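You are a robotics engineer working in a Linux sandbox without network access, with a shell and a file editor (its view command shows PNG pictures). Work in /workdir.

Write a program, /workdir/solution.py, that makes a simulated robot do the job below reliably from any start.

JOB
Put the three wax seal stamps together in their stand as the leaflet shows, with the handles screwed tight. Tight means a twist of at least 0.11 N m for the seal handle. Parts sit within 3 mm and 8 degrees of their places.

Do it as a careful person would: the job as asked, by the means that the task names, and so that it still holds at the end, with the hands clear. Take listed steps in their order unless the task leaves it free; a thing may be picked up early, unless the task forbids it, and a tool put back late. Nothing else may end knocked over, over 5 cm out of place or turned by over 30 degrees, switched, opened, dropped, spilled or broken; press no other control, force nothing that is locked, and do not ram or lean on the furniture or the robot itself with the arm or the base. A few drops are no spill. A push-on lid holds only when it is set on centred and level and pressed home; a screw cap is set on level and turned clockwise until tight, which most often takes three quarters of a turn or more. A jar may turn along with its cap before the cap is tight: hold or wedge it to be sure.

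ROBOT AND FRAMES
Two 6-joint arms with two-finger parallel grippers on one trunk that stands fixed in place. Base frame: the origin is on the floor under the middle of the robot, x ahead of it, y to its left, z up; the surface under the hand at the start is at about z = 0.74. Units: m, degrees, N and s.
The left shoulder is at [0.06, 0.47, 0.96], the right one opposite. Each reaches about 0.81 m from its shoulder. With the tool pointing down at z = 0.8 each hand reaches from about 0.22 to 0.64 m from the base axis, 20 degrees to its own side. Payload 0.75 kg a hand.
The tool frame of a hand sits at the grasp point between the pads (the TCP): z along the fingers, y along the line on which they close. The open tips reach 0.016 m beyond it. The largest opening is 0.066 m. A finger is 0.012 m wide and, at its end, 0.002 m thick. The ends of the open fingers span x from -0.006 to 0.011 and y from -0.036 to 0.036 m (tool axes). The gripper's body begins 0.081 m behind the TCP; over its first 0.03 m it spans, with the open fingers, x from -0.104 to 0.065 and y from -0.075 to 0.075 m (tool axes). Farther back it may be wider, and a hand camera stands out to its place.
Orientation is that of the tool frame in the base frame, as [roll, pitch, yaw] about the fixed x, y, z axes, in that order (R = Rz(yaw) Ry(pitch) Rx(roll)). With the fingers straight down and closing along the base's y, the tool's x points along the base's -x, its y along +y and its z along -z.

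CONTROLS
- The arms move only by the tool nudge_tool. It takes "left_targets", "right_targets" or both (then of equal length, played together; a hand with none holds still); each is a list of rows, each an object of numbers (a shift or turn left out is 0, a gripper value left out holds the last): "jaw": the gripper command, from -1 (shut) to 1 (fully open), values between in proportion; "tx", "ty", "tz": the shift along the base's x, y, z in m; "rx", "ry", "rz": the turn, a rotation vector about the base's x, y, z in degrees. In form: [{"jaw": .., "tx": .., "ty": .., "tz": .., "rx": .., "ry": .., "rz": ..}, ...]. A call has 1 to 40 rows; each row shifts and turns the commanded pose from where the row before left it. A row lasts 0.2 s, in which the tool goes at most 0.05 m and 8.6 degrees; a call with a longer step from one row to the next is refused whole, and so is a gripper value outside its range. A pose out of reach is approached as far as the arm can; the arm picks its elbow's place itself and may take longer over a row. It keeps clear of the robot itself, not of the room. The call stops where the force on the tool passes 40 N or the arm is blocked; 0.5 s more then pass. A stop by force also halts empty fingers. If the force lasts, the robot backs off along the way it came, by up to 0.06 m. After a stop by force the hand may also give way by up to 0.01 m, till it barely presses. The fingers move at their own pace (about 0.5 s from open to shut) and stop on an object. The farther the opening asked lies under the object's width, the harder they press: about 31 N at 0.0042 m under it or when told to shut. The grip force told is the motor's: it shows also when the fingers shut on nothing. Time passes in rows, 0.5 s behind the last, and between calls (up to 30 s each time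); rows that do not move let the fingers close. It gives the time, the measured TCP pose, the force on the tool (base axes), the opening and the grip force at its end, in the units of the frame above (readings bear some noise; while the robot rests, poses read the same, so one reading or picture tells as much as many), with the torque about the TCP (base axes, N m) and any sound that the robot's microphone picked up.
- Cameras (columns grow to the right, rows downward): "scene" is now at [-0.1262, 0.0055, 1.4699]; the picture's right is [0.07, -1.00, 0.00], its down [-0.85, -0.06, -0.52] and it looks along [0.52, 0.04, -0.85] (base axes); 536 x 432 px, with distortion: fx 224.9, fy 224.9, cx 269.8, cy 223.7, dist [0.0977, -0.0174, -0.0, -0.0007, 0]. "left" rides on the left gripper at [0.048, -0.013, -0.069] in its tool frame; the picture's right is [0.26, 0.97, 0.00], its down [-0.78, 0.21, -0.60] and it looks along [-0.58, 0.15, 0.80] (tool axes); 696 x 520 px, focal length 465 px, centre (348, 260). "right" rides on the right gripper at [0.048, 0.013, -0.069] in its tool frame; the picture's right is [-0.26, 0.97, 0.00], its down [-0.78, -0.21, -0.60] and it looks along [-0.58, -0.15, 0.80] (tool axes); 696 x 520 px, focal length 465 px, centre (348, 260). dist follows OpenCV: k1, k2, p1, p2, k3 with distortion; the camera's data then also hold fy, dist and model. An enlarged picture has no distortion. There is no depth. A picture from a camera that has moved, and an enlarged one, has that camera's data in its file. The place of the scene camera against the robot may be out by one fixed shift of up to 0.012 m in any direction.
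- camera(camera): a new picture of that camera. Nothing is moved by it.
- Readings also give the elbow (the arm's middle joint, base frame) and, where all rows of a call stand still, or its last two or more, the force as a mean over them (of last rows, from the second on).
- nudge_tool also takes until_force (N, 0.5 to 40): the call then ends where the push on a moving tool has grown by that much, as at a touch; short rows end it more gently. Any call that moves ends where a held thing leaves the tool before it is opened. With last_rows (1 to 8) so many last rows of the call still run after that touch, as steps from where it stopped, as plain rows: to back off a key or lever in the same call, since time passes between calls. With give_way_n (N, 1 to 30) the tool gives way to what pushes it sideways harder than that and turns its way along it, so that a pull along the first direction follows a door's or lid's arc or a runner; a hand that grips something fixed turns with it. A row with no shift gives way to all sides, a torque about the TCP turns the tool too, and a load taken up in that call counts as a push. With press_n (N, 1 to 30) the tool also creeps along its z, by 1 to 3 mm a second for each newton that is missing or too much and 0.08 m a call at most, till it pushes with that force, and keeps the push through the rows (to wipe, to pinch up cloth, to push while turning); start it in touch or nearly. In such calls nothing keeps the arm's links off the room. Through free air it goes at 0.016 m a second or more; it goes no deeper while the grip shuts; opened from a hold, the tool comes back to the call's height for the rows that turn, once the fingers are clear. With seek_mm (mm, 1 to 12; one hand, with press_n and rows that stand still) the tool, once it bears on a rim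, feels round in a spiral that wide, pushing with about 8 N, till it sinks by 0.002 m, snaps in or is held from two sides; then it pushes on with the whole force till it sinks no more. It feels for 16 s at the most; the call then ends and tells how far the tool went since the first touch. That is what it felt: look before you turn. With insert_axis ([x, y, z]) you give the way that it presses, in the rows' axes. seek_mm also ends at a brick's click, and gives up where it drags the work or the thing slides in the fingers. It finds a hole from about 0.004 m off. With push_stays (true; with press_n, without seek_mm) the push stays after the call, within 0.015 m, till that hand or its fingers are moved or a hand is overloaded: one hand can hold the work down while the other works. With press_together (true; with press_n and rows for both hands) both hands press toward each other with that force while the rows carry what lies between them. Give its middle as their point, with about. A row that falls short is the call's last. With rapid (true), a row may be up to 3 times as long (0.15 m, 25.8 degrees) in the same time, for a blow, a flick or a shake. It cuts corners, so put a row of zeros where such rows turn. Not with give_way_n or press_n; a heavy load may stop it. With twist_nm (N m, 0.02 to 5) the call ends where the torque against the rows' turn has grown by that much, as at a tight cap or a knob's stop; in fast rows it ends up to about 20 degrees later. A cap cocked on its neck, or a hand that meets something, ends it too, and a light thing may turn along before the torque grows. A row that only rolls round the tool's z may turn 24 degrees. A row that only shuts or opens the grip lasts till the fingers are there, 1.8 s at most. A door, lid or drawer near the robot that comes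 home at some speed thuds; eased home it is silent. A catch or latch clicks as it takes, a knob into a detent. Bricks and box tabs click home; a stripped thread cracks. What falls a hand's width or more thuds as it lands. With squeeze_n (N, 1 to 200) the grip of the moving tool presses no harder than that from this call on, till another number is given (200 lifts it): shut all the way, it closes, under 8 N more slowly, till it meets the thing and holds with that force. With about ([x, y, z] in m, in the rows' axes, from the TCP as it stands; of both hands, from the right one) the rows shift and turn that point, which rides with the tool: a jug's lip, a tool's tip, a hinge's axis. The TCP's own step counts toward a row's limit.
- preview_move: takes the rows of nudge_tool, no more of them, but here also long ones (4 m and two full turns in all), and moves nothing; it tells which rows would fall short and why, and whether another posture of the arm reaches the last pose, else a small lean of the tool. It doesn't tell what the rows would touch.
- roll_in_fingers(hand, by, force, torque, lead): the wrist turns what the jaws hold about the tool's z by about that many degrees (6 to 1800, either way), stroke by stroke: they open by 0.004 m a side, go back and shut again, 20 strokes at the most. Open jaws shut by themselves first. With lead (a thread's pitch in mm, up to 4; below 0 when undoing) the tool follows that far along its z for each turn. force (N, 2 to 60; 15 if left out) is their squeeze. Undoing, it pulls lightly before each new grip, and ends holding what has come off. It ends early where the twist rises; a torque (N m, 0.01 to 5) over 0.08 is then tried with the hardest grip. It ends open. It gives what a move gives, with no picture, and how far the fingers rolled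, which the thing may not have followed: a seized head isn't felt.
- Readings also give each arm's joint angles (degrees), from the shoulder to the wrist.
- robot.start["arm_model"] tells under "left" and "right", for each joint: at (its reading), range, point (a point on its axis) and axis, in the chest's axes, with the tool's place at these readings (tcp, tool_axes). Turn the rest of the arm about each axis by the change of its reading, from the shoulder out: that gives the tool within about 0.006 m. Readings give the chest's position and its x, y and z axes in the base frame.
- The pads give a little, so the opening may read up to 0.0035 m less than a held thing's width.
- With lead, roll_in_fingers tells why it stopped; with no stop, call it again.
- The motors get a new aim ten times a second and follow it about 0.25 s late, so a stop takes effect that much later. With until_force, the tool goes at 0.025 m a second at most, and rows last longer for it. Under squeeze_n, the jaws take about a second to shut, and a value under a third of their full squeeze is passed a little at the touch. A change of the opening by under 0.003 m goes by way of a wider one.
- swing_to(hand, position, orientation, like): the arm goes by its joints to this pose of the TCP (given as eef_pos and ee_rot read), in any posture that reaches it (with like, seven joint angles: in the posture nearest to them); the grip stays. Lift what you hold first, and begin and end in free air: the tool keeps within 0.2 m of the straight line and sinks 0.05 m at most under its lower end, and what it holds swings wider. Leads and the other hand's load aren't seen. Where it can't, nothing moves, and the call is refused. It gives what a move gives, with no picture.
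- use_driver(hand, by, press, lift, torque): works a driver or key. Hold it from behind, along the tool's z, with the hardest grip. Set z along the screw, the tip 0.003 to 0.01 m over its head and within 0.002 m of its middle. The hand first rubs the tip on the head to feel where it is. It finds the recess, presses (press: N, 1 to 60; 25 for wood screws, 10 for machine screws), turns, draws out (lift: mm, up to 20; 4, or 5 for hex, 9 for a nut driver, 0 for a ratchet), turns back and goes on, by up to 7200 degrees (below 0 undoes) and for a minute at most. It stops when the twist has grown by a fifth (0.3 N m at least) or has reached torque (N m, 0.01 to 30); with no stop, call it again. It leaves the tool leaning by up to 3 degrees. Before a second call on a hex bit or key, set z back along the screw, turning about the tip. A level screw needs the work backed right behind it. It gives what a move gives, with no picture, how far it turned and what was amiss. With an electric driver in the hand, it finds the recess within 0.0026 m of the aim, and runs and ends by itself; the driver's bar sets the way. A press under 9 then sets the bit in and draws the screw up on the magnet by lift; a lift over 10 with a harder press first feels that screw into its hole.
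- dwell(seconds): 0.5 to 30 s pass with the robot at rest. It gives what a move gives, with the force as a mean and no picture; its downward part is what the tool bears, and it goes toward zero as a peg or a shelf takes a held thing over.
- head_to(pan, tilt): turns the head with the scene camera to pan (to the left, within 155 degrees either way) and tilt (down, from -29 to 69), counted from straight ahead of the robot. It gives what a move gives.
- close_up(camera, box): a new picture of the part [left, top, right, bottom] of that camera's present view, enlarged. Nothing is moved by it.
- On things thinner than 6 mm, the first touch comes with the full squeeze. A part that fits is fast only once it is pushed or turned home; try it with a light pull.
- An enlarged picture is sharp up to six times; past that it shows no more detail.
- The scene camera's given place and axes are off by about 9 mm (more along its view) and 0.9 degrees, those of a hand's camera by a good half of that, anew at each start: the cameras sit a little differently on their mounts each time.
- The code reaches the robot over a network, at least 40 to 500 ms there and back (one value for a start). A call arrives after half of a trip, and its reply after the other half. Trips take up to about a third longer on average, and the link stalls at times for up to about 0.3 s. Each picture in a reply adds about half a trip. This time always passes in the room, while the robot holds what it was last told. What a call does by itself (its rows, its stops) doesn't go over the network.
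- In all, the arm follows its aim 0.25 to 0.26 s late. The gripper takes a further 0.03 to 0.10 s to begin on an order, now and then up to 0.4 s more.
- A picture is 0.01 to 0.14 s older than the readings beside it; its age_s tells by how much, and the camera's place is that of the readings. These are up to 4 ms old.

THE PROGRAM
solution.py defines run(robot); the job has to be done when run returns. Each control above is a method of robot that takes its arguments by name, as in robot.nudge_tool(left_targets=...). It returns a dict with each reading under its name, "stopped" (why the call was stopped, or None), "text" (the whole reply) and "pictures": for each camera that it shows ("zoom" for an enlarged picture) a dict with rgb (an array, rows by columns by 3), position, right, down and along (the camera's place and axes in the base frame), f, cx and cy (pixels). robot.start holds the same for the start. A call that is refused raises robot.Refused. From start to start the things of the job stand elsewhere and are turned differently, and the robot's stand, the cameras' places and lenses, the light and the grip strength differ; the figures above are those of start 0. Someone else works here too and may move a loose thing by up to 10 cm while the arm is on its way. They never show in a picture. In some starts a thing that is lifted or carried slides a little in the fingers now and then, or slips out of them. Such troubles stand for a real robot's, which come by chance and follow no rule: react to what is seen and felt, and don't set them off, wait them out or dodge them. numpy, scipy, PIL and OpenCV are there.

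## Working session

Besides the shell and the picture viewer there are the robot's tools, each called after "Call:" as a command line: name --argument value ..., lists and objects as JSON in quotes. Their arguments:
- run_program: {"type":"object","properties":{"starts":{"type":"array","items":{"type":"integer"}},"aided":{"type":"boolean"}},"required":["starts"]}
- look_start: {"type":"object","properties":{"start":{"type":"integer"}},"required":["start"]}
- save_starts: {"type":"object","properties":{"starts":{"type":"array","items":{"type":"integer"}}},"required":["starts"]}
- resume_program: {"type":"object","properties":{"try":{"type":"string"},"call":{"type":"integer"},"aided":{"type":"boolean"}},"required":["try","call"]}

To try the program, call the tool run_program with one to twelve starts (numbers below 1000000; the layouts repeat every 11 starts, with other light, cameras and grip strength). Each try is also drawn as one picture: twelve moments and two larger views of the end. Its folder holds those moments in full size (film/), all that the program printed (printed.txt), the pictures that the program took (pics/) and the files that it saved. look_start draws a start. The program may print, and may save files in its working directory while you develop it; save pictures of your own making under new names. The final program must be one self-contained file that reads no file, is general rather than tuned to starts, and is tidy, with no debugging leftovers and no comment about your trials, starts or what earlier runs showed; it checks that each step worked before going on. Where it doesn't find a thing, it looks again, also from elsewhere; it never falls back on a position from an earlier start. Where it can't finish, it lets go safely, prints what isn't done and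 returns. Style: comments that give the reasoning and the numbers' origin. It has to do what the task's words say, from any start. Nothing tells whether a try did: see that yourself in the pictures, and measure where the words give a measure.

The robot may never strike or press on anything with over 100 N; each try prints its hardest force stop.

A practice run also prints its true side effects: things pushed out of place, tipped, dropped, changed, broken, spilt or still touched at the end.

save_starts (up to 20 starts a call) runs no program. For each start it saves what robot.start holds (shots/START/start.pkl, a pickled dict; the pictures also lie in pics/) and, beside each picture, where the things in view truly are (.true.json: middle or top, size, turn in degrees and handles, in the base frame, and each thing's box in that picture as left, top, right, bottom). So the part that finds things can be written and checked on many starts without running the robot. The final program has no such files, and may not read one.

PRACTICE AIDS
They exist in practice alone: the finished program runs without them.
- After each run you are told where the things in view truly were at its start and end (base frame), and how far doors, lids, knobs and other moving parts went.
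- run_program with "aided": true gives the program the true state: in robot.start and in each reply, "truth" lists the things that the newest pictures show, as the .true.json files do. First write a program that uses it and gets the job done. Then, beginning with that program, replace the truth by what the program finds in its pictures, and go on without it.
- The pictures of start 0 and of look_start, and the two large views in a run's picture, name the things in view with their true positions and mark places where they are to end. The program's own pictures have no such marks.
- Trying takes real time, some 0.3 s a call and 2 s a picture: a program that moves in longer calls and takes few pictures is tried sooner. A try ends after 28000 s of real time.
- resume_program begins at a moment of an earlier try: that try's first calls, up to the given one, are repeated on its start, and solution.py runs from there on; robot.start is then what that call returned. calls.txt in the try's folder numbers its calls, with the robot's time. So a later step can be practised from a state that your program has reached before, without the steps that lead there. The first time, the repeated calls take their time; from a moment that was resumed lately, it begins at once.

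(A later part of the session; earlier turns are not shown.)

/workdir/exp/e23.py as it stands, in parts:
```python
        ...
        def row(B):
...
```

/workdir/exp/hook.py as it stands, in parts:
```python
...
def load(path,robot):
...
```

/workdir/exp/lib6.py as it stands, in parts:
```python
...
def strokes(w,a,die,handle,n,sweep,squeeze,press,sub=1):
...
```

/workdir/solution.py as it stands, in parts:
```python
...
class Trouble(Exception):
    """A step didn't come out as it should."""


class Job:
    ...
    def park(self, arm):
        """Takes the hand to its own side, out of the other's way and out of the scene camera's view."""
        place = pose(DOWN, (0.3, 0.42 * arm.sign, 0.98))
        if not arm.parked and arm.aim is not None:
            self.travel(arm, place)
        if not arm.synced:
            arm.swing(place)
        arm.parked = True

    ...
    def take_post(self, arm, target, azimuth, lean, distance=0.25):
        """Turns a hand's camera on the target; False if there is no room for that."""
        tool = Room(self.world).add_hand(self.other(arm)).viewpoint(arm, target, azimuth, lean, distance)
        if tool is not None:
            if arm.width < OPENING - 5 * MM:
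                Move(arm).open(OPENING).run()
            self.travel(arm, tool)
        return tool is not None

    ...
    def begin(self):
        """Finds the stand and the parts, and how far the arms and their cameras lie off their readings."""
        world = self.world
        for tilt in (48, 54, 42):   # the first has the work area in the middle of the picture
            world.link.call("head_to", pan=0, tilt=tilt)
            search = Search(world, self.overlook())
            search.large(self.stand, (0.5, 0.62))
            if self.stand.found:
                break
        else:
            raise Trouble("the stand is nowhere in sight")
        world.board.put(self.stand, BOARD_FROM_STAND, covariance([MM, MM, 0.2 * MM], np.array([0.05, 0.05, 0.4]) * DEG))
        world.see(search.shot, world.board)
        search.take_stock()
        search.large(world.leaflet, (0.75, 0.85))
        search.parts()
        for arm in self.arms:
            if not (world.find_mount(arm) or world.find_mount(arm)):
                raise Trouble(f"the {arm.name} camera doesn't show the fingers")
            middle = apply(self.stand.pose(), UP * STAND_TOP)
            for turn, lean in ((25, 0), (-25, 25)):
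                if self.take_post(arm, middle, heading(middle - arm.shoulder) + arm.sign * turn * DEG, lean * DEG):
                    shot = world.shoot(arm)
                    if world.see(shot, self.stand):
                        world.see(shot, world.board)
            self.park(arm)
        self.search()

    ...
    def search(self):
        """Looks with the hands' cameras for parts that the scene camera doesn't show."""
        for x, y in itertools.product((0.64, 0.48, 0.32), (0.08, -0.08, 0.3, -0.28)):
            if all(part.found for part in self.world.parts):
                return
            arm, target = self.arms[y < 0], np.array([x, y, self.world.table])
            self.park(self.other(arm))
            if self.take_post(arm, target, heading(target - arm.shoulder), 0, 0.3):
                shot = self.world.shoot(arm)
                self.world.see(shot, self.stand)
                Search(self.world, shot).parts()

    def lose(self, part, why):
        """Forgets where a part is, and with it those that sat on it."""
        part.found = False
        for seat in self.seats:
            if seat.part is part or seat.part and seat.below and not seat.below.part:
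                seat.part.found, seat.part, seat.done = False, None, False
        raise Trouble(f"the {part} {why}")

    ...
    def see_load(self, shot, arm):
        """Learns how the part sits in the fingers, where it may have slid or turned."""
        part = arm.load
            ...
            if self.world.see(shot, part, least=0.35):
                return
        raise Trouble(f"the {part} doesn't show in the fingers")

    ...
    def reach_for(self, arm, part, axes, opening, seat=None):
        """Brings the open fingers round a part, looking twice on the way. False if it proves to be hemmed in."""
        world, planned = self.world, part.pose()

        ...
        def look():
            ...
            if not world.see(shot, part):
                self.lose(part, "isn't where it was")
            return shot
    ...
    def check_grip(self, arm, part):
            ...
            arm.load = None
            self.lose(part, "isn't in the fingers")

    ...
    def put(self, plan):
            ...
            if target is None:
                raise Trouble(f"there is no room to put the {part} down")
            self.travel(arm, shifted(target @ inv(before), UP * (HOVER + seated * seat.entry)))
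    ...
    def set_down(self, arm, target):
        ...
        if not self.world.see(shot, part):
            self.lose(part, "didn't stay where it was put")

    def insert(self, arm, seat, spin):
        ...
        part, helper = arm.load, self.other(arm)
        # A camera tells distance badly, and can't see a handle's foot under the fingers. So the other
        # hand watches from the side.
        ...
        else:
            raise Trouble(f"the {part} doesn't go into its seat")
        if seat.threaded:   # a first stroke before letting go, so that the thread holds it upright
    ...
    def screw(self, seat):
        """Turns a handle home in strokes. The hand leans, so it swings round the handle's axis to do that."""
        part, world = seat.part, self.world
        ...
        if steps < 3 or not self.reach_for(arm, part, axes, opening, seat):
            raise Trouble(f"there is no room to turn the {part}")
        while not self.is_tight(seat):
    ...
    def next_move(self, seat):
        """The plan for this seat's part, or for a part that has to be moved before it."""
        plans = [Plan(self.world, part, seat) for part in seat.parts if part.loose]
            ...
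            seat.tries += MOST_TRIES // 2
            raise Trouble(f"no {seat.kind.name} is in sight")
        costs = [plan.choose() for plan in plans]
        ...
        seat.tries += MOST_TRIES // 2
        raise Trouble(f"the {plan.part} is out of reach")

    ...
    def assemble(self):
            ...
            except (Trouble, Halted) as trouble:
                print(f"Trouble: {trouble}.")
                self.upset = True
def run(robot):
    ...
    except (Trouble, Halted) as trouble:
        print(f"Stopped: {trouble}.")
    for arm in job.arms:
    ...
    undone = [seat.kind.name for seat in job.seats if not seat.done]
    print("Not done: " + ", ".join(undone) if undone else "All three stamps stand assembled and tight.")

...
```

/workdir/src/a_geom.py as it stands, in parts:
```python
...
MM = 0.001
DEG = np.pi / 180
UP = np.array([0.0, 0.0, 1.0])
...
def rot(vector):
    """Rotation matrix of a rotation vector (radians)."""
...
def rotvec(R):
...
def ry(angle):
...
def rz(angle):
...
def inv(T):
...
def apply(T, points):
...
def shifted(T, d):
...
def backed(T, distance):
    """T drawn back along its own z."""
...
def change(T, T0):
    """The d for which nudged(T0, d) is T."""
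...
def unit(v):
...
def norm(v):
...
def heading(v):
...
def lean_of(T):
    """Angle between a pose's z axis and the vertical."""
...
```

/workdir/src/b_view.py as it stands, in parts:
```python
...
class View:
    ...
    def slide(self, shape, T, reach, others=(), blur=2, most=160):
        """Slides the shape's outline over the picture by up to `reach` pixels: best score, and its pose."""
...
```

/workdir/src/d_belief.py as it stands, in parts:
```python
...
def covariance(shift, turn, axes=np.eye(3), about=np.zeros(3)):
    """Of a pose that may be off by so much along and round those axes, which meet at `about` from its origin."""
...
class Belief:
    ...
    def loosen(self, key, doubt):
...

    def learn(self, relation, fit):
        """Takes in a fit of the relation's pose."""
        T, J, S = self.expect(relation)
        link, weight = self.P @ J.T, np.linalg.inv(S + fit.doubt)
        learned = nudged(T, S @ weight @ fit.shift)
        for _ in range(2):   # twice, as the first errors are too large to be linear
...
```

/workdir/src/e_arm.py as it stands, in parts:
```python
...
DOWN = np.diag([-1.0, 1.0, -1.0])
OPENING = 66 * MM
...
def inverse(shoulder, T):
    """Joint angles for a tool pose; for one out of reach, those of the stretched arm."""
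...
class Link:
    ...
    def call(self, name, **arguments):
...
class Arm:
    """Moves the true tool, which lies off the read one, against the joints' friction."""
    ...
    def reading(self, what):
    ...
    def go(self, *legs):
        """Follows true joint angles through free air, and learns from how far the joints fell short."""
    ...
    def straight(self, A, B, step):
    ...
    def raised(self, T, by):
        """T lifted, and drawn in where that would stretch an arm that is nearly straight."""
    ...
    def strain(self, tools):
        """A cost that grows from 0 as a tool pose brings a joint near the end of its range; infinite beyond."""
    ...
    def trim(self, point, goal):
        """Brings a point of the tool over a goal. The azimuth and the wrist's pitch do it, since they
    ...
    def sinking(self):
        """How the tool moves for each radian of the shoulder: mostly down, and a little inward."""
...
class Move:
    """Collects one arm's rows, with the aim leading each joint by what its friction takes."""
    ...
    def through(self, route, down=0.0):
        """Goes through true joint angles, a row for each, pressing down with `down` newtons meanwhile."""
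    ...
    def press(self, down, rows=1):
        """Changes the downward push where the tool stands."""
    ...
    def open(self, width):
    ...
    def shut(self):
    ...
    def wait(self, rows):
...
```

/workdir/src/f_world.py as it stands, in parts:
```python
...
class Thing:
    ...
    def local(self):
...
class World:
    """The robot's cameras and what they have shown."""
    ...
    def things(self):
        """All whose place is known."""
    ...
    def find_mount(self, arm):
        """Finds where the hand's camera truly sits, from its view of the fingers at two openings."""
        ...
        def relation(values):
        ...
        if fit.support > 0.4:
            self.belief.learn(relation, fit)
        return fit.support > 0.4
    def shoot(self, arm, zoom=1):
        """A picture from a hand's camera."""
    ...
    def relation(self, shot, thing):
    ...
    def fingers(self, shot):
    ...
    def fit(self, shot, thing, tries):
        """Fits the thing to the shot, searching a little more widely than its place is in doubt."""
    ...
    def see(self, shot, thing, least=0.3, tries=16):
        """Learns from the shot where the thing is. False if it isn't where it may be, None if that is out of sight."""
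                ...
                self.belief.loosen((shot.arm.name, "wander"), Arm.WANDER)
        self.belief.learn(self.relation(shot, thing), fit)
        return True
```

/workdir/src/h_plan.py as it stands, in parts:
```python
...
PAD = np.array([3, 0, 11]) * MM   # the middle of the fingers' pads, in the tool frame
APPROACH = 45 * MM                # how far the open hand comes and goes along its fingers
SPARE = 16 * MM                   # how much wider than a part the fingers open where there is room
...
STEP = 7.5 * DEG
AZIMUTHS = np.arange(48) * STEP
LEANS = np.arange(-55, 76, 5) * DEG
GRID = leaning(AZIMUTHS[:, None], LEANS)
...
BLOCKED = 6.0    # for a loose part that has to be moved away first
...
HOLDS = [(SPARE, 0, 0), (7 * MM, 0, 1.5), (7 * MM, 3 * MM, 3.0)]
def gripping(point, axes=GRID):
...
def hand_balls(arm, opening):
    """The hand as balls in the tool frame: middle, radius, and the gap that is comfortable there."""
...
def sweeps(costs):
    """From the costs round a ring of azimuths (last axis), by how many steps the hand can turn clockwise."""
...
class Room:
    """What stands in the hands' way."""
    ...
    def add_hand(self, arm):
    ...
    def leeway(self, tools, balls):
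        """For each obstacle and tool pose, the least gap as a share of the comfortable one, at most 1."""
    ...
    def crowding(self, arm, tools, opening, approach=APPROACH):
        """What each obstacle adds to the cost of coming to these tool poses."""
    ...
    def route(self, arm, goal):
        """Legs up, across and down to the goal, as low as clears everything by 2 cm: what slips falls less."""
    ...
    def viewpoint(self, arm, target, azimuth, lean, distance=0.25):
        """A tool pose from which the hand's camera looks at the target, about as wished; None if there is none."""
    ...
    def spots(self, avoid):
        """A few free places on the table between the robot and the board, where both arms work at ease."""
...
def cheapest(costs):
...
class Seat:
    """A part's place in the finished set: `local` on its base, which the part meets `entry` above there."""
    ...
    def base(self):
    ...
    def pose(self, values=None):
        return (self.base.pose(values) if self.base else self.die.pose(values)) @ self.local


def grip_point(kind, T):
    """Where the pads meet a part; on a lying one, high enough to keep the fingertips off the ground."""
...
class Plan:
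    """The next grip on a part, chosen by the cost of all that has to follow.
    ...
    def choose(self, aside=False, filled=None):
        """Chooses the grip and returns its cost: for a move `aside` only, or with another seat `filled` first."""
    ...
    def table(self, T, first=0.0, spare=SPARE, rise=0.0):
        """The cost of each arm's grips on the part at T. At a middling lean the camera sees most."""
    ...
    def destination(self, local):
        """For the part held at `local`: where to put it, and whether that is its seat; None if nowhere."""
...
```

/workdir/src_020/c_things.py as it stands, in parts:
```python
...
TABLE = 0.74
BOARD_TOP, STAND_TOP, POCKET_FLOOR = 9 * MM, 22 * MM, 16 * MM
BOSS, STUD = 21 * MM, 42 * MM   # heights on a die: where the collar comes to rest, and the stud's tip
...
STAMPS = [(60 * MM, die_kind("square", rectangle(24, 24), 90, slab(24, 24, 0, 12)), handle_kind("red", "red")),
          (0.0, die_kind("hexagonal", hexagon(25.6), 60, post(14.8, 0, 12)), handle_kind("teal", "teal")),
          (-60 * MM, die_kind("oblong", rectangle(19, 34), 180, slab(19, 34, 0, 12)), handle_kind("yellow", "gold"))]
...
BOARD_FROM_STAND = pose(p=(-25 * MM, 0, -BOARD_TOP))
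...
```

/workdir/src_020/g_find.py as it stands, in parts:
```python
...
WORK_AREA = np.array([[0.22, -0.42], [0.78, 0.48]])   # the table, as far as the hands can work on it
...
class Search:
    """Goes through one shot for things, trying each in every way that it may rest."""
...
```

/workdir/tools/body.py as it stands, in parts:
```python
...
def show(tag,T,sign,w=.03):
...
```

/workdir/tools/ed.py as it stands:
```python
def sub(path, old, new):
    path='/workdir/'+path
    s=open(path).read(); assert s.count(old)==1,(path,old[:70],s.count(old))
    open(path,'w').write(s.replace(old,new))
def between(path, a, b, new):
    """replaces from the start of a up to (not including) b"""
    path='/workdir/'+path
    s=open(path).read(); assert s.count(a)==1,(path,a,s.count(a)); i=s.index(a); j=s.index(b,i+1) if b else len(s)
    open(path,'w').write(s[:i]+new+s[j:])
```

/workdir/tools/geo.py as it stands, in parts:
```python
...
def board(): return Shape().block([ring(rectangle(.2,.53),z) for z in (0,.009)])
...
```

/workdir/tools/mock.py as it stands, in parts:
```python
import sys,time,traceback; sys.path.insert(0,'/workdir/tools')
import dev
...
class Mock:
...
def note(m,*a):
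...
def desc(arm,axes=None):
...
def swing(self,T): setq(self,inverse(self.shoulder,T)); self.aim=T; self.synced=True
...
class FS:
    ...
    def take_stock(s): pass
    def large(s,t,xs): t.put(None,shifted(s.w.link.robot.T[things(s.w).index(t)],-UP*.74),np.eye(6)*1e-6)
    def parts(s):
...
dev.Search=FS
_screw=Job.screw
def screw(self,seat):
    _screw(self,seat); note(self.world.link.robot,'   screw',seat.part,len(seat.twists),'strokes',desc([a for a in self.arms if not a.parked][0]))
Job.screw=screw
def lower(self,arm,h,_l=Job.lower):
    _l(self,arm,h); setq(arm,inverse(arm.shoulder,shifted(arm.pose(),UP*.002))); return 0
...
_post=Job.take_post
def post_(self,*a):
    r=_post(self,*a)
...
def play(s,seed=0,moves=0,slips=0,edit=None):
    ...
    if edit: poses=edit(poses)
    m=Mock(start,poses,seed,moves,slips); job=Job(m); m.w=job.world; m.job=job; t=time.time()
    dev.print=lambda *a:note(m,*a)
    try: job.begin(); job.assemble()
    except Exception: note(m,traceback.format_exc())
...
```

```bash
cd /workdir && python3 - <<'EOF'
import sys; sys.path.insert(0,'/workdir/tools')
from ed import *
sub('src/d_belief.py','''    def learn(self, relation, fit):
        """Takes in a fit of the relation's pose."""''','''    def learn(self, relation, shift, doubt):
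        """Takes in that the relation's pose lies `shift` off the expected one, with the covariance `doubt`."""''')
sub('src/d_belief.py','S + fit.doubt','S + doubt'); sub('src/d_belief.py','weight @ fit.shift','weight @ shift')
sub('src/f_world.py','self.belief.learn(relation, fit)','self.belief.learn(relation, fit.shift, fit.doubt)')
sub('src/f_world.py','self.belief.learn(self.relation(shot, thing), fit)','self.belief.learn(self.relation(shot, thing), fit.shift, fit.doubt)')
sub('src/h_plan.py','''        return (self.base.pose(values) if self.base else self.die.pose(values)) @ self.local
''','''        return (self.base or self.die).pose(values) @ self.local

    def mouth(self):
        return apply(self.pose(), UP * self.entry)
''')
EOF
cat > src/i_job.py <<'EOF'


# ---------------------------------------------------------------- the job

SQUEEZE = 24          # N; about the most that the fingers give
TIGHT = 0.11          # N m, from the task
MOST_TRIES = 12       # transfers and attempts spent on one seat
HOVER = 12 * MM       # how far over its destination a part is first looked at; more than it slides in the fingers
THREAD = 5 * MM       # how far a handle goes down its thread, in four turns
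# Where a part is offered to its seat in turn, along and across the hand: the chamfers catch it from 1.2 mm off.
PECKS = 1.3 * MM * np.array([(0, 0, 0), (0, 0, 0), (1, 0, 0), (-1, 0, 0), (0, 1, 0), (0, -1, 0)])


class Trouble(Exception):
    """A step didn't come out as it should."""


class Job:
    def __init__(self, robot):
        self.world = world = World(robot)
        self.belief, self.arms, self.stand = world.belief, world.arms, world.stand
        dies = [Seat([die], self.stand, None, (0, y, POCKET_FLOOR), STAND_TOP - POCKET_FLOOR)
                for die, (y, _, _) in zip(world.dies, STAMPS)]
        collars = [Seat(world.collars, self.stand, die, UP * BOSS, STUD - BOSS) for die in dies]
        # A handle slides 3 mm onto the stud before the thread begins.
        handles = [Seat([handle], self.stand, collar, UP * (STUD - 3 * MM), 3 * MM, threaded=True)
                   for handle, collar in zip(world.handles, collars)]
        # The leaflet's order. The middle handle goes first, as the outer ones would hem in its strokes.
        self.seats = [row[k] for row, order in ((dies, (0, 2, 1)), (collars, (0, 2, 1)), (handles, (1, 0, 2))) for k in order]

    # ------------------------------------------------ moving about

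    def other(self, arm):
        return self.arms[1 - self.arms.index(arm)]

    def travel(self, arm, goal):
        arm.parked = False
        arm.go(*Room(self.world).add_hand(self.other(arm)).route(arm, goal))

    def park(self, arm):
        """Takes the hand to its own side, out of the other's way and out of the scene camera's view."""
        place = pose(DOWN, (0.3, 0.42 * arm.sign, 0.98))
        if not arm.parked and arm.aim is not None:
            self.travel(arm, place)
        if not arm.synced:
            arm.swing(place)
        arm.parked = True

    def lift(self, arm, by):
        arm.go(arm.straight(arm.pose(), arm.raised(arm.pose(), by), 8 * MM))

    def lower(self, arm, height):
        """Lowers the held part straight down to that height, and bears on it lightly."""
        tool = arm.pose()
        way = arm.straight(tool, shifted(tool, UP * (height - 2 * MM - arm.load.pose()[2, 3])), 3 * MM)
        Move(arm).through(way).press(1.5, rows=2).wait(1).run()

    def withdraw(self, arm, opening):
        """Opens the fingers and draws them back."""
        Move(arm).press(0).open(opening).run()
        arm.go(arm.straight(arm.pose(), backed(arm.pose(), APPROACH), 12 * MM))

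    # ------------------------------------------------ looking

    def take_post(self, arm, target, azimuth, lean, distance=0.25):
        """Turns a hand's camera on the target; False if there is no room for that."""
        room = Room(self.world).add_hand(self.other(arm))
        for farther in (0, 0.07):
            tool = room.viewpoint(arm, target, azimuth, lean, distance + farther)
            if tool is not None:
                if arm.width < OPENING - 5 * MM:
                    Move(arm).open(OPENING).run()
                self.travel(arm, tool)
                return True
        return False

    def overlook(self):
        for arm in self.arms:
            self.park(arm)
        return self.world.overlook(np.array(list(itertools.product(*WORK_AREA.T, (TABLE, TABLE + 0.06)))))

    def begin(self):
        """Finds the stand and the parts, and how far the arms and their cameras lie off their readings."""
        world = self.world
        for tilt in (48, 54, 42):   # the first has the work area in the middle of the picture
            world.link.call("head_to", pan=0, tilt=tilt)
            search = Search(world, self.overlook())
            search.large(self.stand, (0.5, 0.62))
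            if self.stand.found:
                break
        else:
            raise Trouble("the stand is nowhere in sight")
        world.board.put(self.stand, BOARD_FROM_STAND, covariance([MM, MM, 0.2 * MM], np.array([0.05, 0.05, 0.4]) * DEG))
        world.see(search.shot, world.board)
        search.take_stock()
        search.large(world.leaflet, (0.75, 0.85))
        search.parts()
        for arm in self.arms:
            self.calibrate(arm)
        self.search()

    def calibrate(self, arm):
        """Has the hand's camera find its own fingers, and the stand from two sides."""
        world, views = self.world, 0
        if not any(world.find_mount(arm) for _ in range(3)):
            raise Trouble(f"the {arm.name} camera doesn't show the fingers")
        for turn, lean in ((25, 0), (-25, 25), (0, 30), (45, 30), (25, 0)):
            middle = apply(self.stand.pose(), UP * STAND_TOP)
            if views < 2 and self.take_post(arm, middle, heading(middle - arm.shoulder) + arm.sign * turn * DEG, lean * DEG):
                shot = world.shoot(arm)
                if world.see(shot, self.stand, least=0.4, tries=96):   # it may show 3 cm and 7 degrees off
                    world.see(shot, world.board)
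                    views += 1
        self.park(arm)
        if not views:
            raise Trouble(f"the {arm.name} camera doesn't show the stand")

    def survey(self):
        """Checks from above that the loose things are still in their places, and looks for those that aren't."""
        world, shot = self.world, self.overlook()
        if not world.see(shot, self.stand):
            self.belief.loosen(self.stand, covariance([40 * MM, 40 * MM, 0], [0, 0, 10 * DEG]))
            world.see(shot, self.stand, tries=96)
        for part in world.parts:
            if part.loose:
                part.found = bool(world.see(shot, part))
        Search(world, shot).parts()

    def search(self):
        """Looks with the hands' cameras for parts that the scene camera doesn't show."""
        for x, y in itertools.product((0.64, 0.48, 0.32), (0.08, -0.08, 0.3, -0.28)):
            if all(part.found for part in self.world.parts):
                return
            arm, target = self.arms[y < 0], np.array([x, y, self.world.table])
            self.park(self.other(arm))
            if self.take_post(arm, target, heading(target - arm.shoulder), 0, 0.3):
                shot = self.world.shoot(arm)
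                self.world.see(shot, self.stand)
                Search(self.world, shot).parts()

    def miss(self, part, why):
        """A loose part's place is forgotten; one in a seat or a hand will be looked into."""
        part.found = not part.loose
        raise Trouble(f"the {part} {why}")

    def see_stamp(self, shot, seat):
        """Learns where the stand and the parts under this seat are; tells whether what carries the seat shows."""
        stand = self.world.see(shot, self.stand)
        return any([self.world.see(shot, below.part) for below in reversed(seat.stack[1:])] or [stand])

    def loosen_load(self, arm, shift=MM, turn=2 * DEG):
        """Between flat pads a part can slide, and turn about the line on which they close."""
        part = arm.load
        self.belief.loosen(part, covariance(shift * np.array([1, 0.1, 1]), turn * np.array([0.2, 1, 0.2]),
                                            about=part.local[:3, 2] * part.kind.grip))

    def see_load(self, shot, arm):
        """Learns how the part sits in the fingers."""
        part, world = arm.load, self.world
        self.loosen_load(arm)
        if world.see(shot, part, least=0.35):
            return
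        grip, back = pose(p=apply(part.local, UP * part.kind.grip)), inv(self.belief.value[arm.name, "mount"])
        turned = [grip @ pose(ry(angle * DEG)) @ inv(grip) @ part.local for angle in range(-90, 91, 6)]
        part.put(arm, max(turned, key=lambda T: shot.view.slide(part.shape, back @ T, 50, world.fingers(shot), blur=6)[0]),
                 covariance(0.5 * MM, 2 * DEG))
        self.loosen_load(arm, 5 * MM, 8 * DEG)
        if not world.see(shot, part, least=0.35, tries=48):
            raise Trouble(f"the {part} doesn't show in the fingers")

    def is_filled(self, shot, seat):
        """Whether the seat's part sits in it, well within the task's 3 mm and 8 degrees; None if it doesn't show."""
        part = seat.part
        self.belief.loosen(part, covariance([0.5 * MM, 0.5 * MM, 2 * MM], 2 * DEG))
        if not self.world.see(shot, part, least=0.35):
            return None
        off = change(seat.local, part.local)
        if norm(off[:2]) > 2.5 * MM or -off[2] > 2 * MM or lean_of(part.local) > 6 * DEG:
            return False
        # Then it stands upright within its play, and all but a handle lie flat on what carries them.
        self.belief.learn(lambda values: values[part], off * [1, 1, 1, 1, 1, 0],
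                          covariance([0.4 * MM, 0.4 * MM, 1 if seat.threaded else 0.1 * MM], [0.3 * DEG, 0.3 * DEG, 10]))
        seat.done |= not seat.threaded
        return True

    def inspect(self, seat):
        """Finds out, from both sides if need be, which of the parts up to this seat are in place.
        One that is vouches for those under it."""
        doubtful, askew = [filled for filled in seat.stack if filled.part], set()
        for arm in sorted(self.arms, key=lambda arm: arm.parked):
            target = apply(seat.die.pose(), UP * STUD)
            if doubtful:
                self.park(self.other(arm))
            if doubtful and self.take_post(arm, target, heading(target - arm.shoulder) + arm.sign * 25 * DEG, 30 * DEG):
                shot = self.world.shoot(arm, zoom=2)
                self.belief.loosen(self.stand, covariance([MM, MM, 0], [0, 0, 0.5 * DEG]))
                self.see_stamp(shot, doubtful[0])
                for k, filled in enumerate(doubtful):
                    verdict = self.is_filled(shot, filled)
                    if verdict:
                        doubtful = doubtful[:k]
                        break
                    if verdict is False:
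                        askew.add(filled)
        for empty in doubtful:
            empty.part.put(None, shifted(empty.part.pose(), -UP * self.world.table), covariance(MM, 2 * DEG))
            empty.part.found = empty in askew
            empty.part, empty.done, empty.turned = None, False, 0.0

    # ------------------------------------------------ picking up and putting down

    def reach_for(self, arm, part, axes, spare, rise=0.0, seat=None):
        """Brings the open fingers round a part, looking twice on the way. False if it proves to be hemmed in."""
        world, planned, opening = self.world, part.pose(), part.kind.width + spare

        def goal():
            turn = 0 if seat else rotvec(part.pose()[:3, :3] @ planned[:3, :3].T)[2]
            return gripping(grip_point(part.kind, (seat or part).pose()) + UP * rise, rz(turn) @ axes)

        def look():
            shot = world.shoot(arm)
            if seat:
                self.see_stamp(shot, seat)
            if not world.see(shot, part):
                self.miss(part, "isn't where it was")
            return shot

        self.park(self.other(arm))
        Move(arm).open(opening).run()
        self.travel(arm, backed(goal(), APPROACH))
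        if part.loose:
            self.belief.loosen(part, covariance([2 * MM, 2 * MM, 0.2 * MM], [0, 0, 3 * DEG]))
        shot = look()
        for thing in [self.stand] + world.parts:
            if thing is not part and thing.loose and norm((thing.pose() - planned)[:3, 3]) < 0.15:
                if world.see(shot, thing) is False and thing is not self.stand:
                    self.miss(thing, "isn't where it was")
        if max(Room(world, part).crowding(arm, goal(), opening).values()) >= BLOCKED:
            return False
        lined_up = backed(goal(), APPROACH - 10 * MM)
        arm.go(np.vstack([arm.straight(arm.pose(), lined_up, 10 * MM), arm.straight(lined_up, goal(), 8 * MM)]))
        look()
        for _ in range(2):
            if norm(apply(goal(), PAD) - apply(arm.pose(), PAD)) > 1.3 * MM:
                arm.go(arm.straight(arm.pose(), goal(), 4 * MM))
        return True

    def check_grip(self, arm, part):
        if not -4.5 * MM < arm.width - part.kind.width < 7 * MM:   # the pads give by up to 3.5 mm
            self.miss(part, "isn't in the fingers")

    def pick(self, plan):
        arm, part = plan.arm, plan.part
        if not self.reach_for(arm, part, plan.axes, plan.spare, plan.rise):
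            return False
        Move(arm).shut().run(squeeze_n=SQUEEZE)
        self.check_grip(arm, part)
        # The pads push the part into the middle between them, and turn it square to them.
        T = inv(arm.pose()) @ part.pose()
        grip, axis = apply(T, UP * part.kind.grip) * [1, 0, 1], unit(T[:3, 2] * [1, 0, 1])
        askew = np.cross(T[:3, 2], axis)
        axes = np.array([np.cross([0, 1, 0], axis), [0, 1, 0], axis]).T
        part.put(arm, pose(rot(askew) @ T[:3, :3], grip - axis * part.kind.grip),
                 covariance(np.array([1, 0.4, 1]) * MM, [DEG + 0.6 * norm(askew), 2 * DEG, 3 * DEG], axes, axis * part.kind.grip))
        arm.load = part
        self.lift(arm, 25 * MM)
        self.check_grip(arm, part)
        return True

    def put(self, plan):
        """Takes the held part to its seat, or to a spot on the way; anew if it has turned in the fingers."""
        arm, part, seat = plan.arm, plan.part, plan.seat
        for _ in range(3):
            before = part.local
            target, seated = plan.destination(before)
            if target is None:
                raise Trouble(f"there is no room to put the {part} down")
            spin = inv(seat.pose()) @ target
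            self.travel(arm, shifted(target @ inv(before), UP * (HOVER + seated * seat.entry)))
            self.check_grip(arm, part)
            shot = self.world.shoot(arm)
            self.see_load(shot, arm)
            if norm(part.local[:3, 2] - before[:3, 2]) < 5 * DEG:
                break
        if seated:
            self.see_stamp(shot, seat)
            self.insert(arm, seat, spin)
        else:
            self.set_down(arm, target)

    def set_down(self, arm, target):
        part = arm.load
        arm.go(arm.straight(arm.pose(), shifted(target @ inv(part.local), UP * 6 * MM), 6 * MM))
        self.lower(arm, target[2, 3])
        T, upright = part.pose(), lean_of(target) < 45 * DEG
        T = pose(rot(np.cross(T[:3, 2], UP)) @ T[:3, :3] if upright else T[:3, :3], T[:3, 3])
        T[2, 3] -= apply(T, part.shape.points)[:, 2].min()
        tilt = 0.3 * DEG if upright else 5 * DEG
        arm.load = None
        part.put(None, T, covariance([3 * MM, 3 * MM, 0.3 * MM if upright else MM], [tilt, tilt, 6 * DEG]))
        self.withdraw(arm, part.kind.width + SPARE)
        if not self.world.see(self.world.shoot(arm), part):
            self.miss(part, "didn't stay where it was put")

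    def lay_down(self, arm):
        """Gets rid of a part however it sits in the fingers: lowers it onto a free spot till it bears, and lets go."""
        room = Room(self.world)
        tools = gripping(room.spots(())[:, None, None] + UP * 12 * MM)
        tool = tools[cheapest(room.costs(arm, tools, OPENING) + ((tools[..., 2, 0] - arm.pose()[2, 0]) / 0.3) ** 2)]
        self.travel(arm, shifted(tool, UP * 60 * MM))
        arm.sink(arm.pose()[2, 3] - tool[2, 3])
        arm.load.found, arm.load = False, None
        self.withdraw(arm, arm.width + SPARE)

    def fill(self, seat, arm):
        """Takes the part as being in its seat from now on."""
        seat.part, arm.load = arm.load, None
        seat.part.put(seat.base, seat.local, covariance(0.5 * MM, DEG))

    def insert(self, arm, seat, spin):
        """Lines the part up with its seat, turned by `spin`, and lowers it in. It is never dragged
        over the rim, which would rock the die: if it doesn't go in, it is lifted and offered again."""
        part, helper, world = arm.load, self.other(arm), self.world
        azimuth = heading(-arm.pose()[:3, 0])
        # A camera tells distance badly, and can't see a handle's foot under the fingers. So the other
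        # hand watches from the side.
        watched = self.take_post(helper, seat.mouth(), azimuth + arm.sign * 90 * DEG, 30 * DEG)

        def hover():
            return shifted(seat.pose() @ spin, UP * (seat.entry + 5 * MM)) @ inv(part.local)

        def height():
            return part.pose()[2, 3] - seat.mouth()[2]

        def watch():
            if not watched:
                return False
            shot = world.shoot(helper, zoom=2.5)
            seen = self.see_stamp(shot, seat)
            world.see(shot, part)
            return seen

        for peck in PECKS:
            arm.go(arm.straight(arm.pose(), hover(), 4 * MM))
            if seat.below:   # a die has play in its pocket
                self.belief.loosen(seat.base, covariance([0.3 * MM, 0.3 * MM, 0], [0, 0, DEG]))
            shot = world.shoot(arm)
            self.see_load(shot, arm)
            if not any([self.see_stamp(shot, seat), watch()]):
                raise Trouble(f"the seat of the {part} doesn't show")
            if norm(change(hover(), arm.pose())[3:]) > 1.5 * DEG or height() < 2 * MM:
                arm.go(arm.straight(arm.pose(), hover(), 4 * MM))
            drift = arm.sinking() / -arm.sinking()[2] * (height() + MM)
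            arm.trim(part.local[:3, 3], seat.mouth() + rz(azimuth) @ peck - drift)
            arm.sink(height() + 4.5 * MM)
            self.check_grip(arm, part)
            self.loosen_load(arm)
            watch()
            if height() < -min(seat.entry / 2, 3 * MM) and norm((part.pose() - seat.pose())[:2, 3]) < 4 * MM:
                break
        else:
            raise Trouble(f"the {part} doesn't go into its seat")
        self.lower(arm, seat.pose()[2, 3])
        foot = part.pose()[:3, 3]
        self.fill(seat, arm)
        if seat.threaded:   # a first stroke before letting go, so that the thread holds it upright
            self.park(helper)
            ring = pose(rz(AZIMUTHS), foot) @ shifted(arm.pose(), -foot)
            steps = max(1, sweeps(Room(world, part).costs(arm, ring, part.kind.width + SPARE))[0])
            Move(arm).through(inverse(arm.shoulder, ring[:-steps - 1:-1]), down=2).wait(1).run()
            seat.turned = steps * STEP
        self.withdraw(arm, part.kind.width + SPARE)
        shot = world.shoot(helper, zoom=2.5) if watched and not seat.threaded else world.shoot(arm)
        self.see_stamp(shot, seat)
        if not self.is_filled(shot, seat):
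            raise Trouble(f"the {part} doesn't show square in its seat")

    # ------------------------------------------------ screwing

    def screw(self, seat):
        """Turns a handle home in strokes. The hand leans, so it swings round the handle's axis to do that."""
        part, world = seat.part, self.world
        opening, room = part.kind.width + SPARE / 2, Room(world, part)
        tools = gripping(grip_point(part.kind, seat.pose())).swapaxes(0, 1)
        costs = np.array([room.costs(arm, tools, opening, 0) for arm in self.arms])
        steps = sweeps(costs)
        mean = sum(np.where(k <= steps, np.roll(costs, k, -1), 0) for k in range(17)) / (steps + 1).clip(1)
        total = mean + 40 / steps.clip(0.01) + 0.2 * np.array([room.costs(arm, tools, opening) for arm in self.arms])
        best = cheapest(total)
        arm, axes, steps = self.arms[best[0]], tools[best[1:]][:3, :3], steps[best]
        if steps < 3 or not self.reach_for(arm, part, axes, SPARE / 2, seat=seat):
            raise Trouble(f"there is no room to turn the {part}")
        twists = []
        while not self.is_tight(seat, twists):
            arc = inverse(arm.shoulder, gripping(grip_point(part.kind, seat.pose()), rz(-AZIMUTHS[:steps + 1]) @ axes))
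            Move(arm).shut().through(arc[1:], down=1).wait(1).run(squeeze_n=SQUEEZE)
            self.check_grip(arm, part)
            seat.turned += steps * STEP
            twists.append(arm.reading("torque")[2])
            Move(arm).open(opening).run()
            Move(arm).press(0).through(arc[-2::-1]).wait(1).run()
            if len(twists) % 4 == 0:
                shot = world.shoot(arm)
                self.belief.loosen(self.stand, covariance([0.3 * MM, 0.3 * MM, 0], [0, 0, 0.2 * DEG]))
                self.belief.loosen(seat.base, covariance([0.3 * MM, 0.3 * MM, 0], [0, 0, 2 * DEG]))
                self.see_stamp(shot, seat)
                if not self.is_filled(shot, seat):
                    raise Trouble(f"the {part} doesn't show square on its stud")
        self.withdraw(arm, opening)
        self.inspect(seat)
        seat.done = seat.part is part and (seat.local - part.local)[2, 3] > THREAD - 1.5 * MM
        if not seat.done:
            seat.turned, seat.tries = 0.0, seat.tries + MOST_TRIES // 4
            raise Trouble(f"the {part} isn't down on its collar")

    @staticmethod
    def is_tight(seat, twists):
        """The torque read at a stroke's end holds the joints' friction, so only its rise counts. Should that
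        not show, two turns past the thread's end leave the pads slipping, which takes twice the twist asked."""
        if len(twists) >= 6 and min(twists[-3:]) > np.median(twists[:-3]) + TIGHT:
            return True
        return seat.turned > 6 * 360 * DEG

    # ------------------------------------------------ the order of things

    def plan_for(self, part, avoid=()):
        return Plan(self.world, part, next(seat for seat in self.seats if part in seat.parts and not seat.part), avoid)

    def next_move(self, seat):
        """The plan for this seat's part, or for a part that has to be moved before it."""
        plans = [Plan(self.world, part, seat) for part in seat.parts if part.loose]
        if not plans:
            seat.tries += MOST_TRIES // 3
            raise Trouble(f"no {seat.kind.name} is in sight")
        costs = [plan.choose() for plan in plans]
        plan, cost = plans[np.argmin(costs)], min(costs)
        for part in self.world.parts:   # one that lies behind the seat is fetched while it can be
            if part.loose and part is not plan.part and norm((part.pose() - seat.pose())[:3, 3]) < 0.15:
                early = self.plan_for(part)
                later, now = early.choose(filled=seat), early.choose(aside=True)
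                if now < later:
                    plan, cost = early, now
                    break
        avoid = []
        while np.isfinite(cost) and len(avoid) < 3:
            blockers = plan.blockers()
            if not blockers:
                return plan
            avoid.append(plan.part.pose()[:3, 3])
            plan = self.plan_for(blockers[0], avoid)
            cost = plan.choose(aside=True)
        seat.tries += MOST_TRIES // 3
        self.miss(plan.part, "is out of reach")

    def transfer(self, plan):
        plan.part.failed_grips.append((plan.arm, plan.axes))
        if self.pick(plan):
            self.put(plan)
            plan.part.failed_grips.clear()

    def clear_hands(self, seat=None):
        """Gets both hands empty and away. If the `seat` in work is given, a held part is stood down with care."""
        for arm in self.arms:
            if arm.load:
                Move(arm).shut().run()
            if arm.load and arm.width < 3 * MM:
                if seat and arm.load in seat.parts and norm((arm.load.pose() - seat.pose())[:2, 3]) < 15 * MM:
                    self.fill(seat, arm)   # it may have dropped right in
                else:
                    arm.load.found, arm.load = False, None
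            if arm.load:
                self.lift(arm, 30 * MM)
            elif not arm.parked:
                Move(arm).open(arm.width + SPARE / 2).run()
        for arm in sorted(self.arms, key=lambda arm: bool(arm.load)):
            if not arm.load or not arm.synced:
                self.park(arm)
            if arm.load and seat:
                plan = self.plan_for(arm.load)
                plan.arm = arm
                self.put(plan)
            elif arm.load:
                self.lay_down(arm)
            self.park(arm)

    def recover(self, seat):
        """After trouble: gets the hands clear, and takes stock."""
        for attempt in range(4):
            try:
                self.clear_hands(None if attempt else seat)
                self.inspect(seat)
                self.survey()
                return self.search()
            except (Trouble, Halted) as trouble:
                print(f"More trouble: {trouble}.")
        raise Trouble("the hands don't get clear")

    def assemble(self):
        while waiting := [seat for seat in self.seats
                          if not seat.done and seat.tries < MOST_TRIES and (not seat.below or seat.below.done)]:
            seat = waiting[0]
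            seat.tries += 1
            try:
                if seat.part:
                    self.screw(seat)
                else:
                    self.transfer(self.next_move(seat))
            except (Trouble, Halted) as trouble:
                print(f"Trouble: {trouble}.")
                self.recover(seat)

    def review(self):
        """With the hands away, checks that the finished stamps still stand."""
        shot = self.overlook()
        self.world.see(shot, self.stand)
        for seat in self.seats:
            if seat.threaded and seat.done and not self.world.see(shot, seat.part):
                self.inspect(seat)


def run(robot):
    job = Job(robot)
    for steps in ((job.begin, job.assemble, job.review, job.assemble), (job.clear_hands,)):
        try:
            for step in steps:
                step()
        except (Trouble, Halted) as trouble:
            print(f"Stopped: {trouble}.")
    undone = [seat.kind.name for seat in job.seats if not seat.done]
    print("Not done: " + ", ".join(undone) if undone else "All three stamps stand assembled and tight.")
EOF
python3 - <<'EOF'
import sys; sys.path.insert(0,'/workdir/tools')
from ed import *
M='tools/mock.py'
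sub(M,'''_screw=Job.screw
def screw(self,seat):
    _screw(self,seat); note(self.world.link.robot,'   screw',seat.part,len(seat.twists),'strokes',desc([a for a in self.arms if not a.parked][0]))
Job.screw=screw
''','''def tight(seat,tw):
    if seat.turned>1700*DEG:
        m=seat.stand.belief.m; i=things(m.w).index(seat.part); m.T[i][2,3]=m.T[0][2,3]+POCKET_FLOOR+.034
        note(m,'   screw',seat.part,len(tw),'strokes',desc([a for a in m.w.arms if not a.parked][0])); return True
Job.is_tight=staticmethod(tight)
Arm.trim=lambda s,p,g:Move(s).through([inverse(s.shoulder,shifted(s.pose(),(g-apply(s.pose(),p))*[1,1,0]))]).run()
def sink(s,d):
    Move(s).through([inverse(s.shoulder,shifted(s.pose(),s.sinking()/-s.sinking()[2]*d))]).run()
Arm.sink=sink
''')
sub(M,'m.w=job.world;','m.w=job.world; job.belief.m=m;')
sub(M,'job.begin(); job.assemble()','job.begin(); job.assemble(); job.review(); job.clear_hands()')
sub(M,'def post_(self,*a):','def post_(self,*a):')
EOF
time V=1 python3 tools/mock.py 22 31 30 2>&1 | cut -c1-170
```

```text
L0 seed 0 UNDONE ['collar', 'teal handle'] picks 8 sim 723 pics 78 cpu 21 []
    [0.2] pick square die [ 0.46 -0.08] t0 l az-58 l35 b43 -> [0.54 0.08] t0 l az-22 l35 b67
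    [0.9] pick oblong die [0.5 0.2] t0 l az-97 l40 b74 -> [ 0.54 -0.04] t0 l az-38 l40 b41
    [1.0] pick hexagonal die [0.27 0.26] t0 l az-117 l25 b125 -> [0.54 0.02] t0 l az-38 l25 b39
    [0.9] pick collar [0.35 0.05] t0 l az-46 l15 b82 -> [0.54 0.08] t0 l az-45 l15 b41
    [1.2] pick collar [ 0.48 -0.23] t0 r az2 l20 b91 -> [ 0.54 -0.04] t0 r az45 l20 b36
    Trouble: the collar is out of reach.
    Trouble: the collar is out of reach.
    Trouble: the collar is out of reach.
    [3.1] pick red handle [ 0.53 -0.25] t0 r az20 l20 b84 -> [0.31 0.  ] t0 r az52 l20 b79
    [0.1] pick red handle [0.31 0.  ] t0 l az-83 l25 b83 -> [0.54 0.08] t0 l az-98 l25 b32
       screw red handle 14 strokes l az22 l35 b37
    [0.8] pick yellow handle [ 0.31 -0.1 ] t0 r az98 l30 b103 -> [ 0.54 -0.04] t0 r az-8 l30 b29
       screw yellow handle 16 strokes r az90 l40 b41
L9 seed 0 ok picks 11 sim 979 pics 97 cpu 22 []
    [0.1] pick square die [0.42 0.18] t0 l az-33 l15 b94 -> [0.54 0.08] t0 l az-30 l15 b40
    [1.9] pick oblong die [0.5  0.23] t0 l az-62 l45 b101 -> [ 0.54 -0.04] t0 l az-75 l45 b37
    [0.4] pick hexagonal die [ 0.57 -0.2 ] t0 r az1 l35 b78 -> [0.54 0.02] t0 r az53 l35 b40
    [0.3] pick collar [0.52 0.28] t0 l az-13 l15 b86 -> [0.54 0.08] t0 l az-45 l15 b41
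    [0.3] pick collar [ 0.64 -0.13] t0 r az31 l30 b40 -> [ 0.54 -0.04] t0 r az37 l30 b53
    [11.3] pick collar [0.62 0.28] t88 l az1 l10 b40 -> [0.31 0.11] t88 l az-90 l10 b92
    [7.5] pick collar [0.31 0.11] t88 r az90 l30 b59 -> [ 0.31 -0.1 ] t24 r az15 l-35 b52
    [0.5] pick collar [ 0.31 -0.1 ] t0 l az-82 l25 b54 -> [0.54 0.02] t0 l az-45 l25 b39
    [1.5] pick teal handle [0.36 0.23] t0 l az24 l35 b110 -> [0.54 0.02] t0 l az-90 l35 b29
       screw teal handle 18 strokes l az-0 l40 b39
    [0.1] pick red handle [0.34 0.  ] t0 l az-75 l25 b81 -> [0.54 0.08] t0 l az-97 l25 b31
       screw red handle 14 strokes l az22 l35 b37
    [0.9] pick yellow handle [ 0.37 -0.19] t0 r az87 l30 b109 -> [ 0.54 -0.04] t0 r az-7 l30 b29
       screw yellow handle 16 strokes r az90 l40 b41
L8 seed 0 ok picks 11 sim 1035 pics 101 cpu 24 ['HIT <dev.Arm object at 0x7f7ee3021a30> by left at [ 0.56 -0.01  0.86]', 'HIT <dev.Arm object at 0x7f7ee3021a30> by left a
    [21.2] pick collar [0.67 0.12] t90 l az-15 l45 b36 -> [0.31 0.09] t90 l az-112 l45 b96
    [0.3] pick square die [0.41 0.14] t0 l az-7 l25 b95 -> [0.59 0.08] t0 l az-30 l25 b38
    [2.3] pick oblong die [0.6  0.33] t0 l az-85 l50 b57 -> [ 0.59 -0.04] t0 l az-53 l50 b35
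    [2.1] pick hexagonal die [ 0.42 -0.18] t0 r az-27 l50 b91 -> [0.59 0.02] t0 r az23 l50 b37
    [0.6] pick collar [0.58 0.38] t0 l az17 l25 b83 -> [0.59 0.08] t0 l az-38 l25 b38
    [3.4] pick collar [ 0.54 -0.1 ] t0 r az21 l35 b72 -> [ 0.59 -0.04] t0 r az37 l35 b43
    [7.9] pick collar [0.31 0.09] t90 l az-97 l-25 b54 -> [ 0.31 -0.12] t11 l az-120 l54 b45
    [1.3] pick collar [ 0.31 -0.12] t0 l az-90 l35 b56 -> [0.59 0.02] t0 l az-38 l35 b36
    [2.1] pick teal handle [0.42 0.01] t0 l az24 l50 b40 -> [0.59 0.02] t0 l az-83 l50 b28
       screw teal handle 22 strokes l az-8 l50 b40
    [0.4] pick red handle [ 0.5  -0.05] t0 l az-36 l40 b48 -> [0.59 0.08] t0 l az-82 l40 b36
       screw red handle 18 strokes l az7 l40 b39
    [1.7] pick yellow handle [ 0.55 -0.17] t0 r az1 l40 b80 -> [ 0.59 -0.04] t0 r az-0 l40 b28
       screw yellow handle 22 strokes r az75 l45 b39
real	1m7.606s
user	1m5.340s
sys	0m2.396s
```

```bash
cd /workdir && cat > tools/p3.py <<'EOF'
import mock
from mock import *
s=int(sys.argv[1]); near=np.array(eval(sys.argv[2]))
start,poses=pickle.load(open(f'/workdir/tools/lay{s}.pkl','rb'))
m=Mock(start,poses); job=Job(m); m.w=w=job.world; m.job=job; job.belief.m=m; job.begin()
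part=min(w.parts,key=lambda p:norm(p.pose()[:2,3]-near)); print(part,part.pose()[:3,3]*1e3,w.stand.pose()[:3,3]*1e3,heading(w.stand.pose()[:3,0])/DEG)
p=job.plan_for(part)
for spare,rise,c in HOLDS+[(7*MM,5*MM,0),(5*MM,3*MM,0)]:
    t=p.table(part.pose(),p.first,spare,rise)+p.askew(p.axis); 
    idx=np.argsort(t,axis=None)[:4]
    print(spare,rise,np.isfinite(t).sum(),[(int(a),round((p.first+AZIMUTHS[b])/DEG),round(LEANS[c]/DEG),round(t[a,b,c],1),round(p.staging[a,b,c],1)) for a,b,c in zip(*np.unravel_index(idx,t.shape))])
    for a,arm in enumerate(w.arms):
        tools=gripping(grip_point(part.kind,part.pose())+UP*rise,rz(p.first)@GRID)
        st=arm.strain(tools)+.2*arm.strain(backed(tools,APPROACH))+.2*arm.strain(arm.raised(tools,APPROACH))+p.askew(p.axis); ok=np.isfinite(st)
        way=backed(tools[ok][:,None],APPROACH*np.array([[0],[.5],[1]])); lw=p.room.leeway(way,hand_balls(arm,part.kind.width+spare))
        mn=np.min([v.min(-1) for v in lw.values()],0)
        if len(mn):
            k=mn.argmax(); b,c=np.argwhere(ok)[k]
            print('    ',arm.name,'best share %.2f az %.0f lean %.0f'%(mn[k],(p.first+AZIMUTHS[b])/DEG,LEANS[c]/DEG),{str(o):round(v[k].min(),2) for o,v in lw.items() if v[k].min()<1})
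EOF
cd tools; python3 p3.py 22 "[.597,-.006]"; python3 p3.py 31 "[.626,.276]"; python3 p3.py 30 "[.682,.12]"
```

```text
collar [596.46  -6.12 749.36] [540.  20. 749.] -1.7609015105275024e-15
0.016 0 0 [(0, 0, -55, np.float64(inf), np.float64(inf)), (0, 0, -50, np.float64(inf), np.float64(inf)), (0, 0, -45, np.float64(inf), np.float64(6.7)), (0, 0, -40, np.float64(inf), np.float64(5.7))]
     left best share 0.00 az 113 lean -55 {'table': np.float64(0.0), 'stand': np.float64(0.0), 'board': np.float64(0.0), 'oblong die': np.float64(0.0)}
     right best share 0.00 az 8 lean 55 {'stand': np.float64(0.0), 'board': np.float64(0.49)}
0.007 0 0 [(0, 0, -55, np.float64(inf), np.float64(inf)), (0, 0, -50, np.float64(inf), np.float64(inf)), (0, 0, -45, np.float64(inf), np.float64(6.7)), (0, 0, -40, np.float64(inf), np.float64(5.7))]
     left best share 0.00 az 113 lean -55 {'table': np.float64(0.0), 'stand': np.float64(0.0), 'board': np.float64(0.0), 'oblong die': np.float64(0.0)}
     right best share 0.00 az 8 lean 55 {'stand': np.float64(0.0), 'board': np.float64(0.49)}
0.007 0.003 0 [(0, 0, -55, np.float64(inf), np.float64(inf)), (0, 0, -50, np.float64(inf), np.float64(inf)), (0, 0, -45, np.float64(inf), np.float64(6.7)), (0, 0, -40, np.float64(inf), np.float64(5.7))]
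     left best share 0.00 az 113 lean -55 {'table': np.float64(0.0), 'stand': np.float64(0.0), 'board': np.float64(0.0), 'oblong die': np.float64(0.0)}
     right best share 0.12 az 15 lean 45 {'stand': np.float64(0.12)}
0.007 0.005 1 [(1, 15, 45, np.float64(3.4), np.float64(4.9)), (1, 353, 40, np.float64(inf), np.float64(4.6)), (1, 353, 45, np.float64(inf), np.float64(4.9)), (1, 353, 50, np.float64(inf), np.float64(5.1))]
     left best share 0.09 az 345 lean 50 {'stand': np.float64(0.09)}
     right best share 0.31 az 15 lean 45 {'stand': np.float64(0.31)}
0.005 0.003 0 [(0, 0, -55, np.float64(inf), np.float64(inf)), (0, 0, -50, np.float64(inf), np.float64(inf)), (0, 0, -45, np.float64(inf), np.float64(6.7)), (0, 0, -40, np.float64(inf), np.float64(5.7))]
     left best share 0.00 az 113 lean -55 {'table': np.float64(0.0), 'stand': np.float64(0.0), 'board': np.float64(0.0), 'oblong die': np.float64(0.0)}
     right best share 0.12 az 15 lean 45 {'stand': np.float64(0.12)}
collar [618.69 276.18 748.77] [540.  20. 749.] -3.673918363694054e-15
0.016 0 99 [(0, 1, 10, np.float64(0.4), np.float64(10.6)), (0, 1, 15, np.float64(0.6), np.float64(10.7)), (0, 1, 20, np.float64(0.8), np.float64(11.1)), (0, 1, 25, np.float64(1.0), np.float64(11.4))]
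     left best share 0.81 az -179 lean -5 {'table': np.float64(0.81)}
collar [673.32 120.   750.03] [590.  20. 749.] -2.4358245199685305e-15
0.016 0 3 [(0, -22, 40, np.float64(8.7), np.float64(12.6)), (0, -22, 45, np.float64(9.3), np.float64(13.0)), (0, 165, -40, np.float64(10.4), np.float64(13.0)), (1, 173, 40, np.float64(inf), np.float64(5.9))]
     left best share 0.47 az -22 lean 40 {'table': np.float64(0.69), 'stand': np.float64(0.88), 'board': np.float64(0.47)}Traceback (most recent call last):
  File "/workdir/tools/p3.py", line 15, in <module>
    way=backed(tools[ok][:,None],APPROACH*np.array([[0],[.5],[1]])); lw=p.room.leeway(way,hand_balls(arm,part.kind.width+spare))
                                                                        ~~~~~~~~~~~~~^^^^^^^^^^^^^^^^^^^^^^^^^^^^^^^^^^^^^^^^^^^
  File "/workdir/src/h_plan.py", line 71, in leeway
    low, high = points.min(0) - (radius + comfort)[:, None], points.max(0) + (radius + comfort)[:, None]
                ~~~~~~~~~~^^^
    return umr_minimum(a, axis, None, out, keepdims, initial, where)
ValueError: zero-size array to reduction operation minimum which has no identity
Traceback (most recent call last):
  File "/workdir/tools/p3.py", line 15, in <module>
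    way=backed(tools[ok][:,None],APPROACH*np.array([[0],[.5],[1]])); lw=p.room.leeway(way,hand_balls(arm,part.kind.width+spare))
                                                                        ~~~~~~~~~~~~~^^^^^^^^^^^^^^^^^^^^^^^^^^^^^^^^^^^^^^^^^^^
  File "/workdir/src/h_plan.py", line 71, in leeway
    low, high = points.min(0) - (radius + comfort)[:, None], points.max(0) + (radius + comfort)[:, None]
                ~~~~~~~~~~^^^
ValueError: zero-size array to reduction operation minimum which has no identity
```

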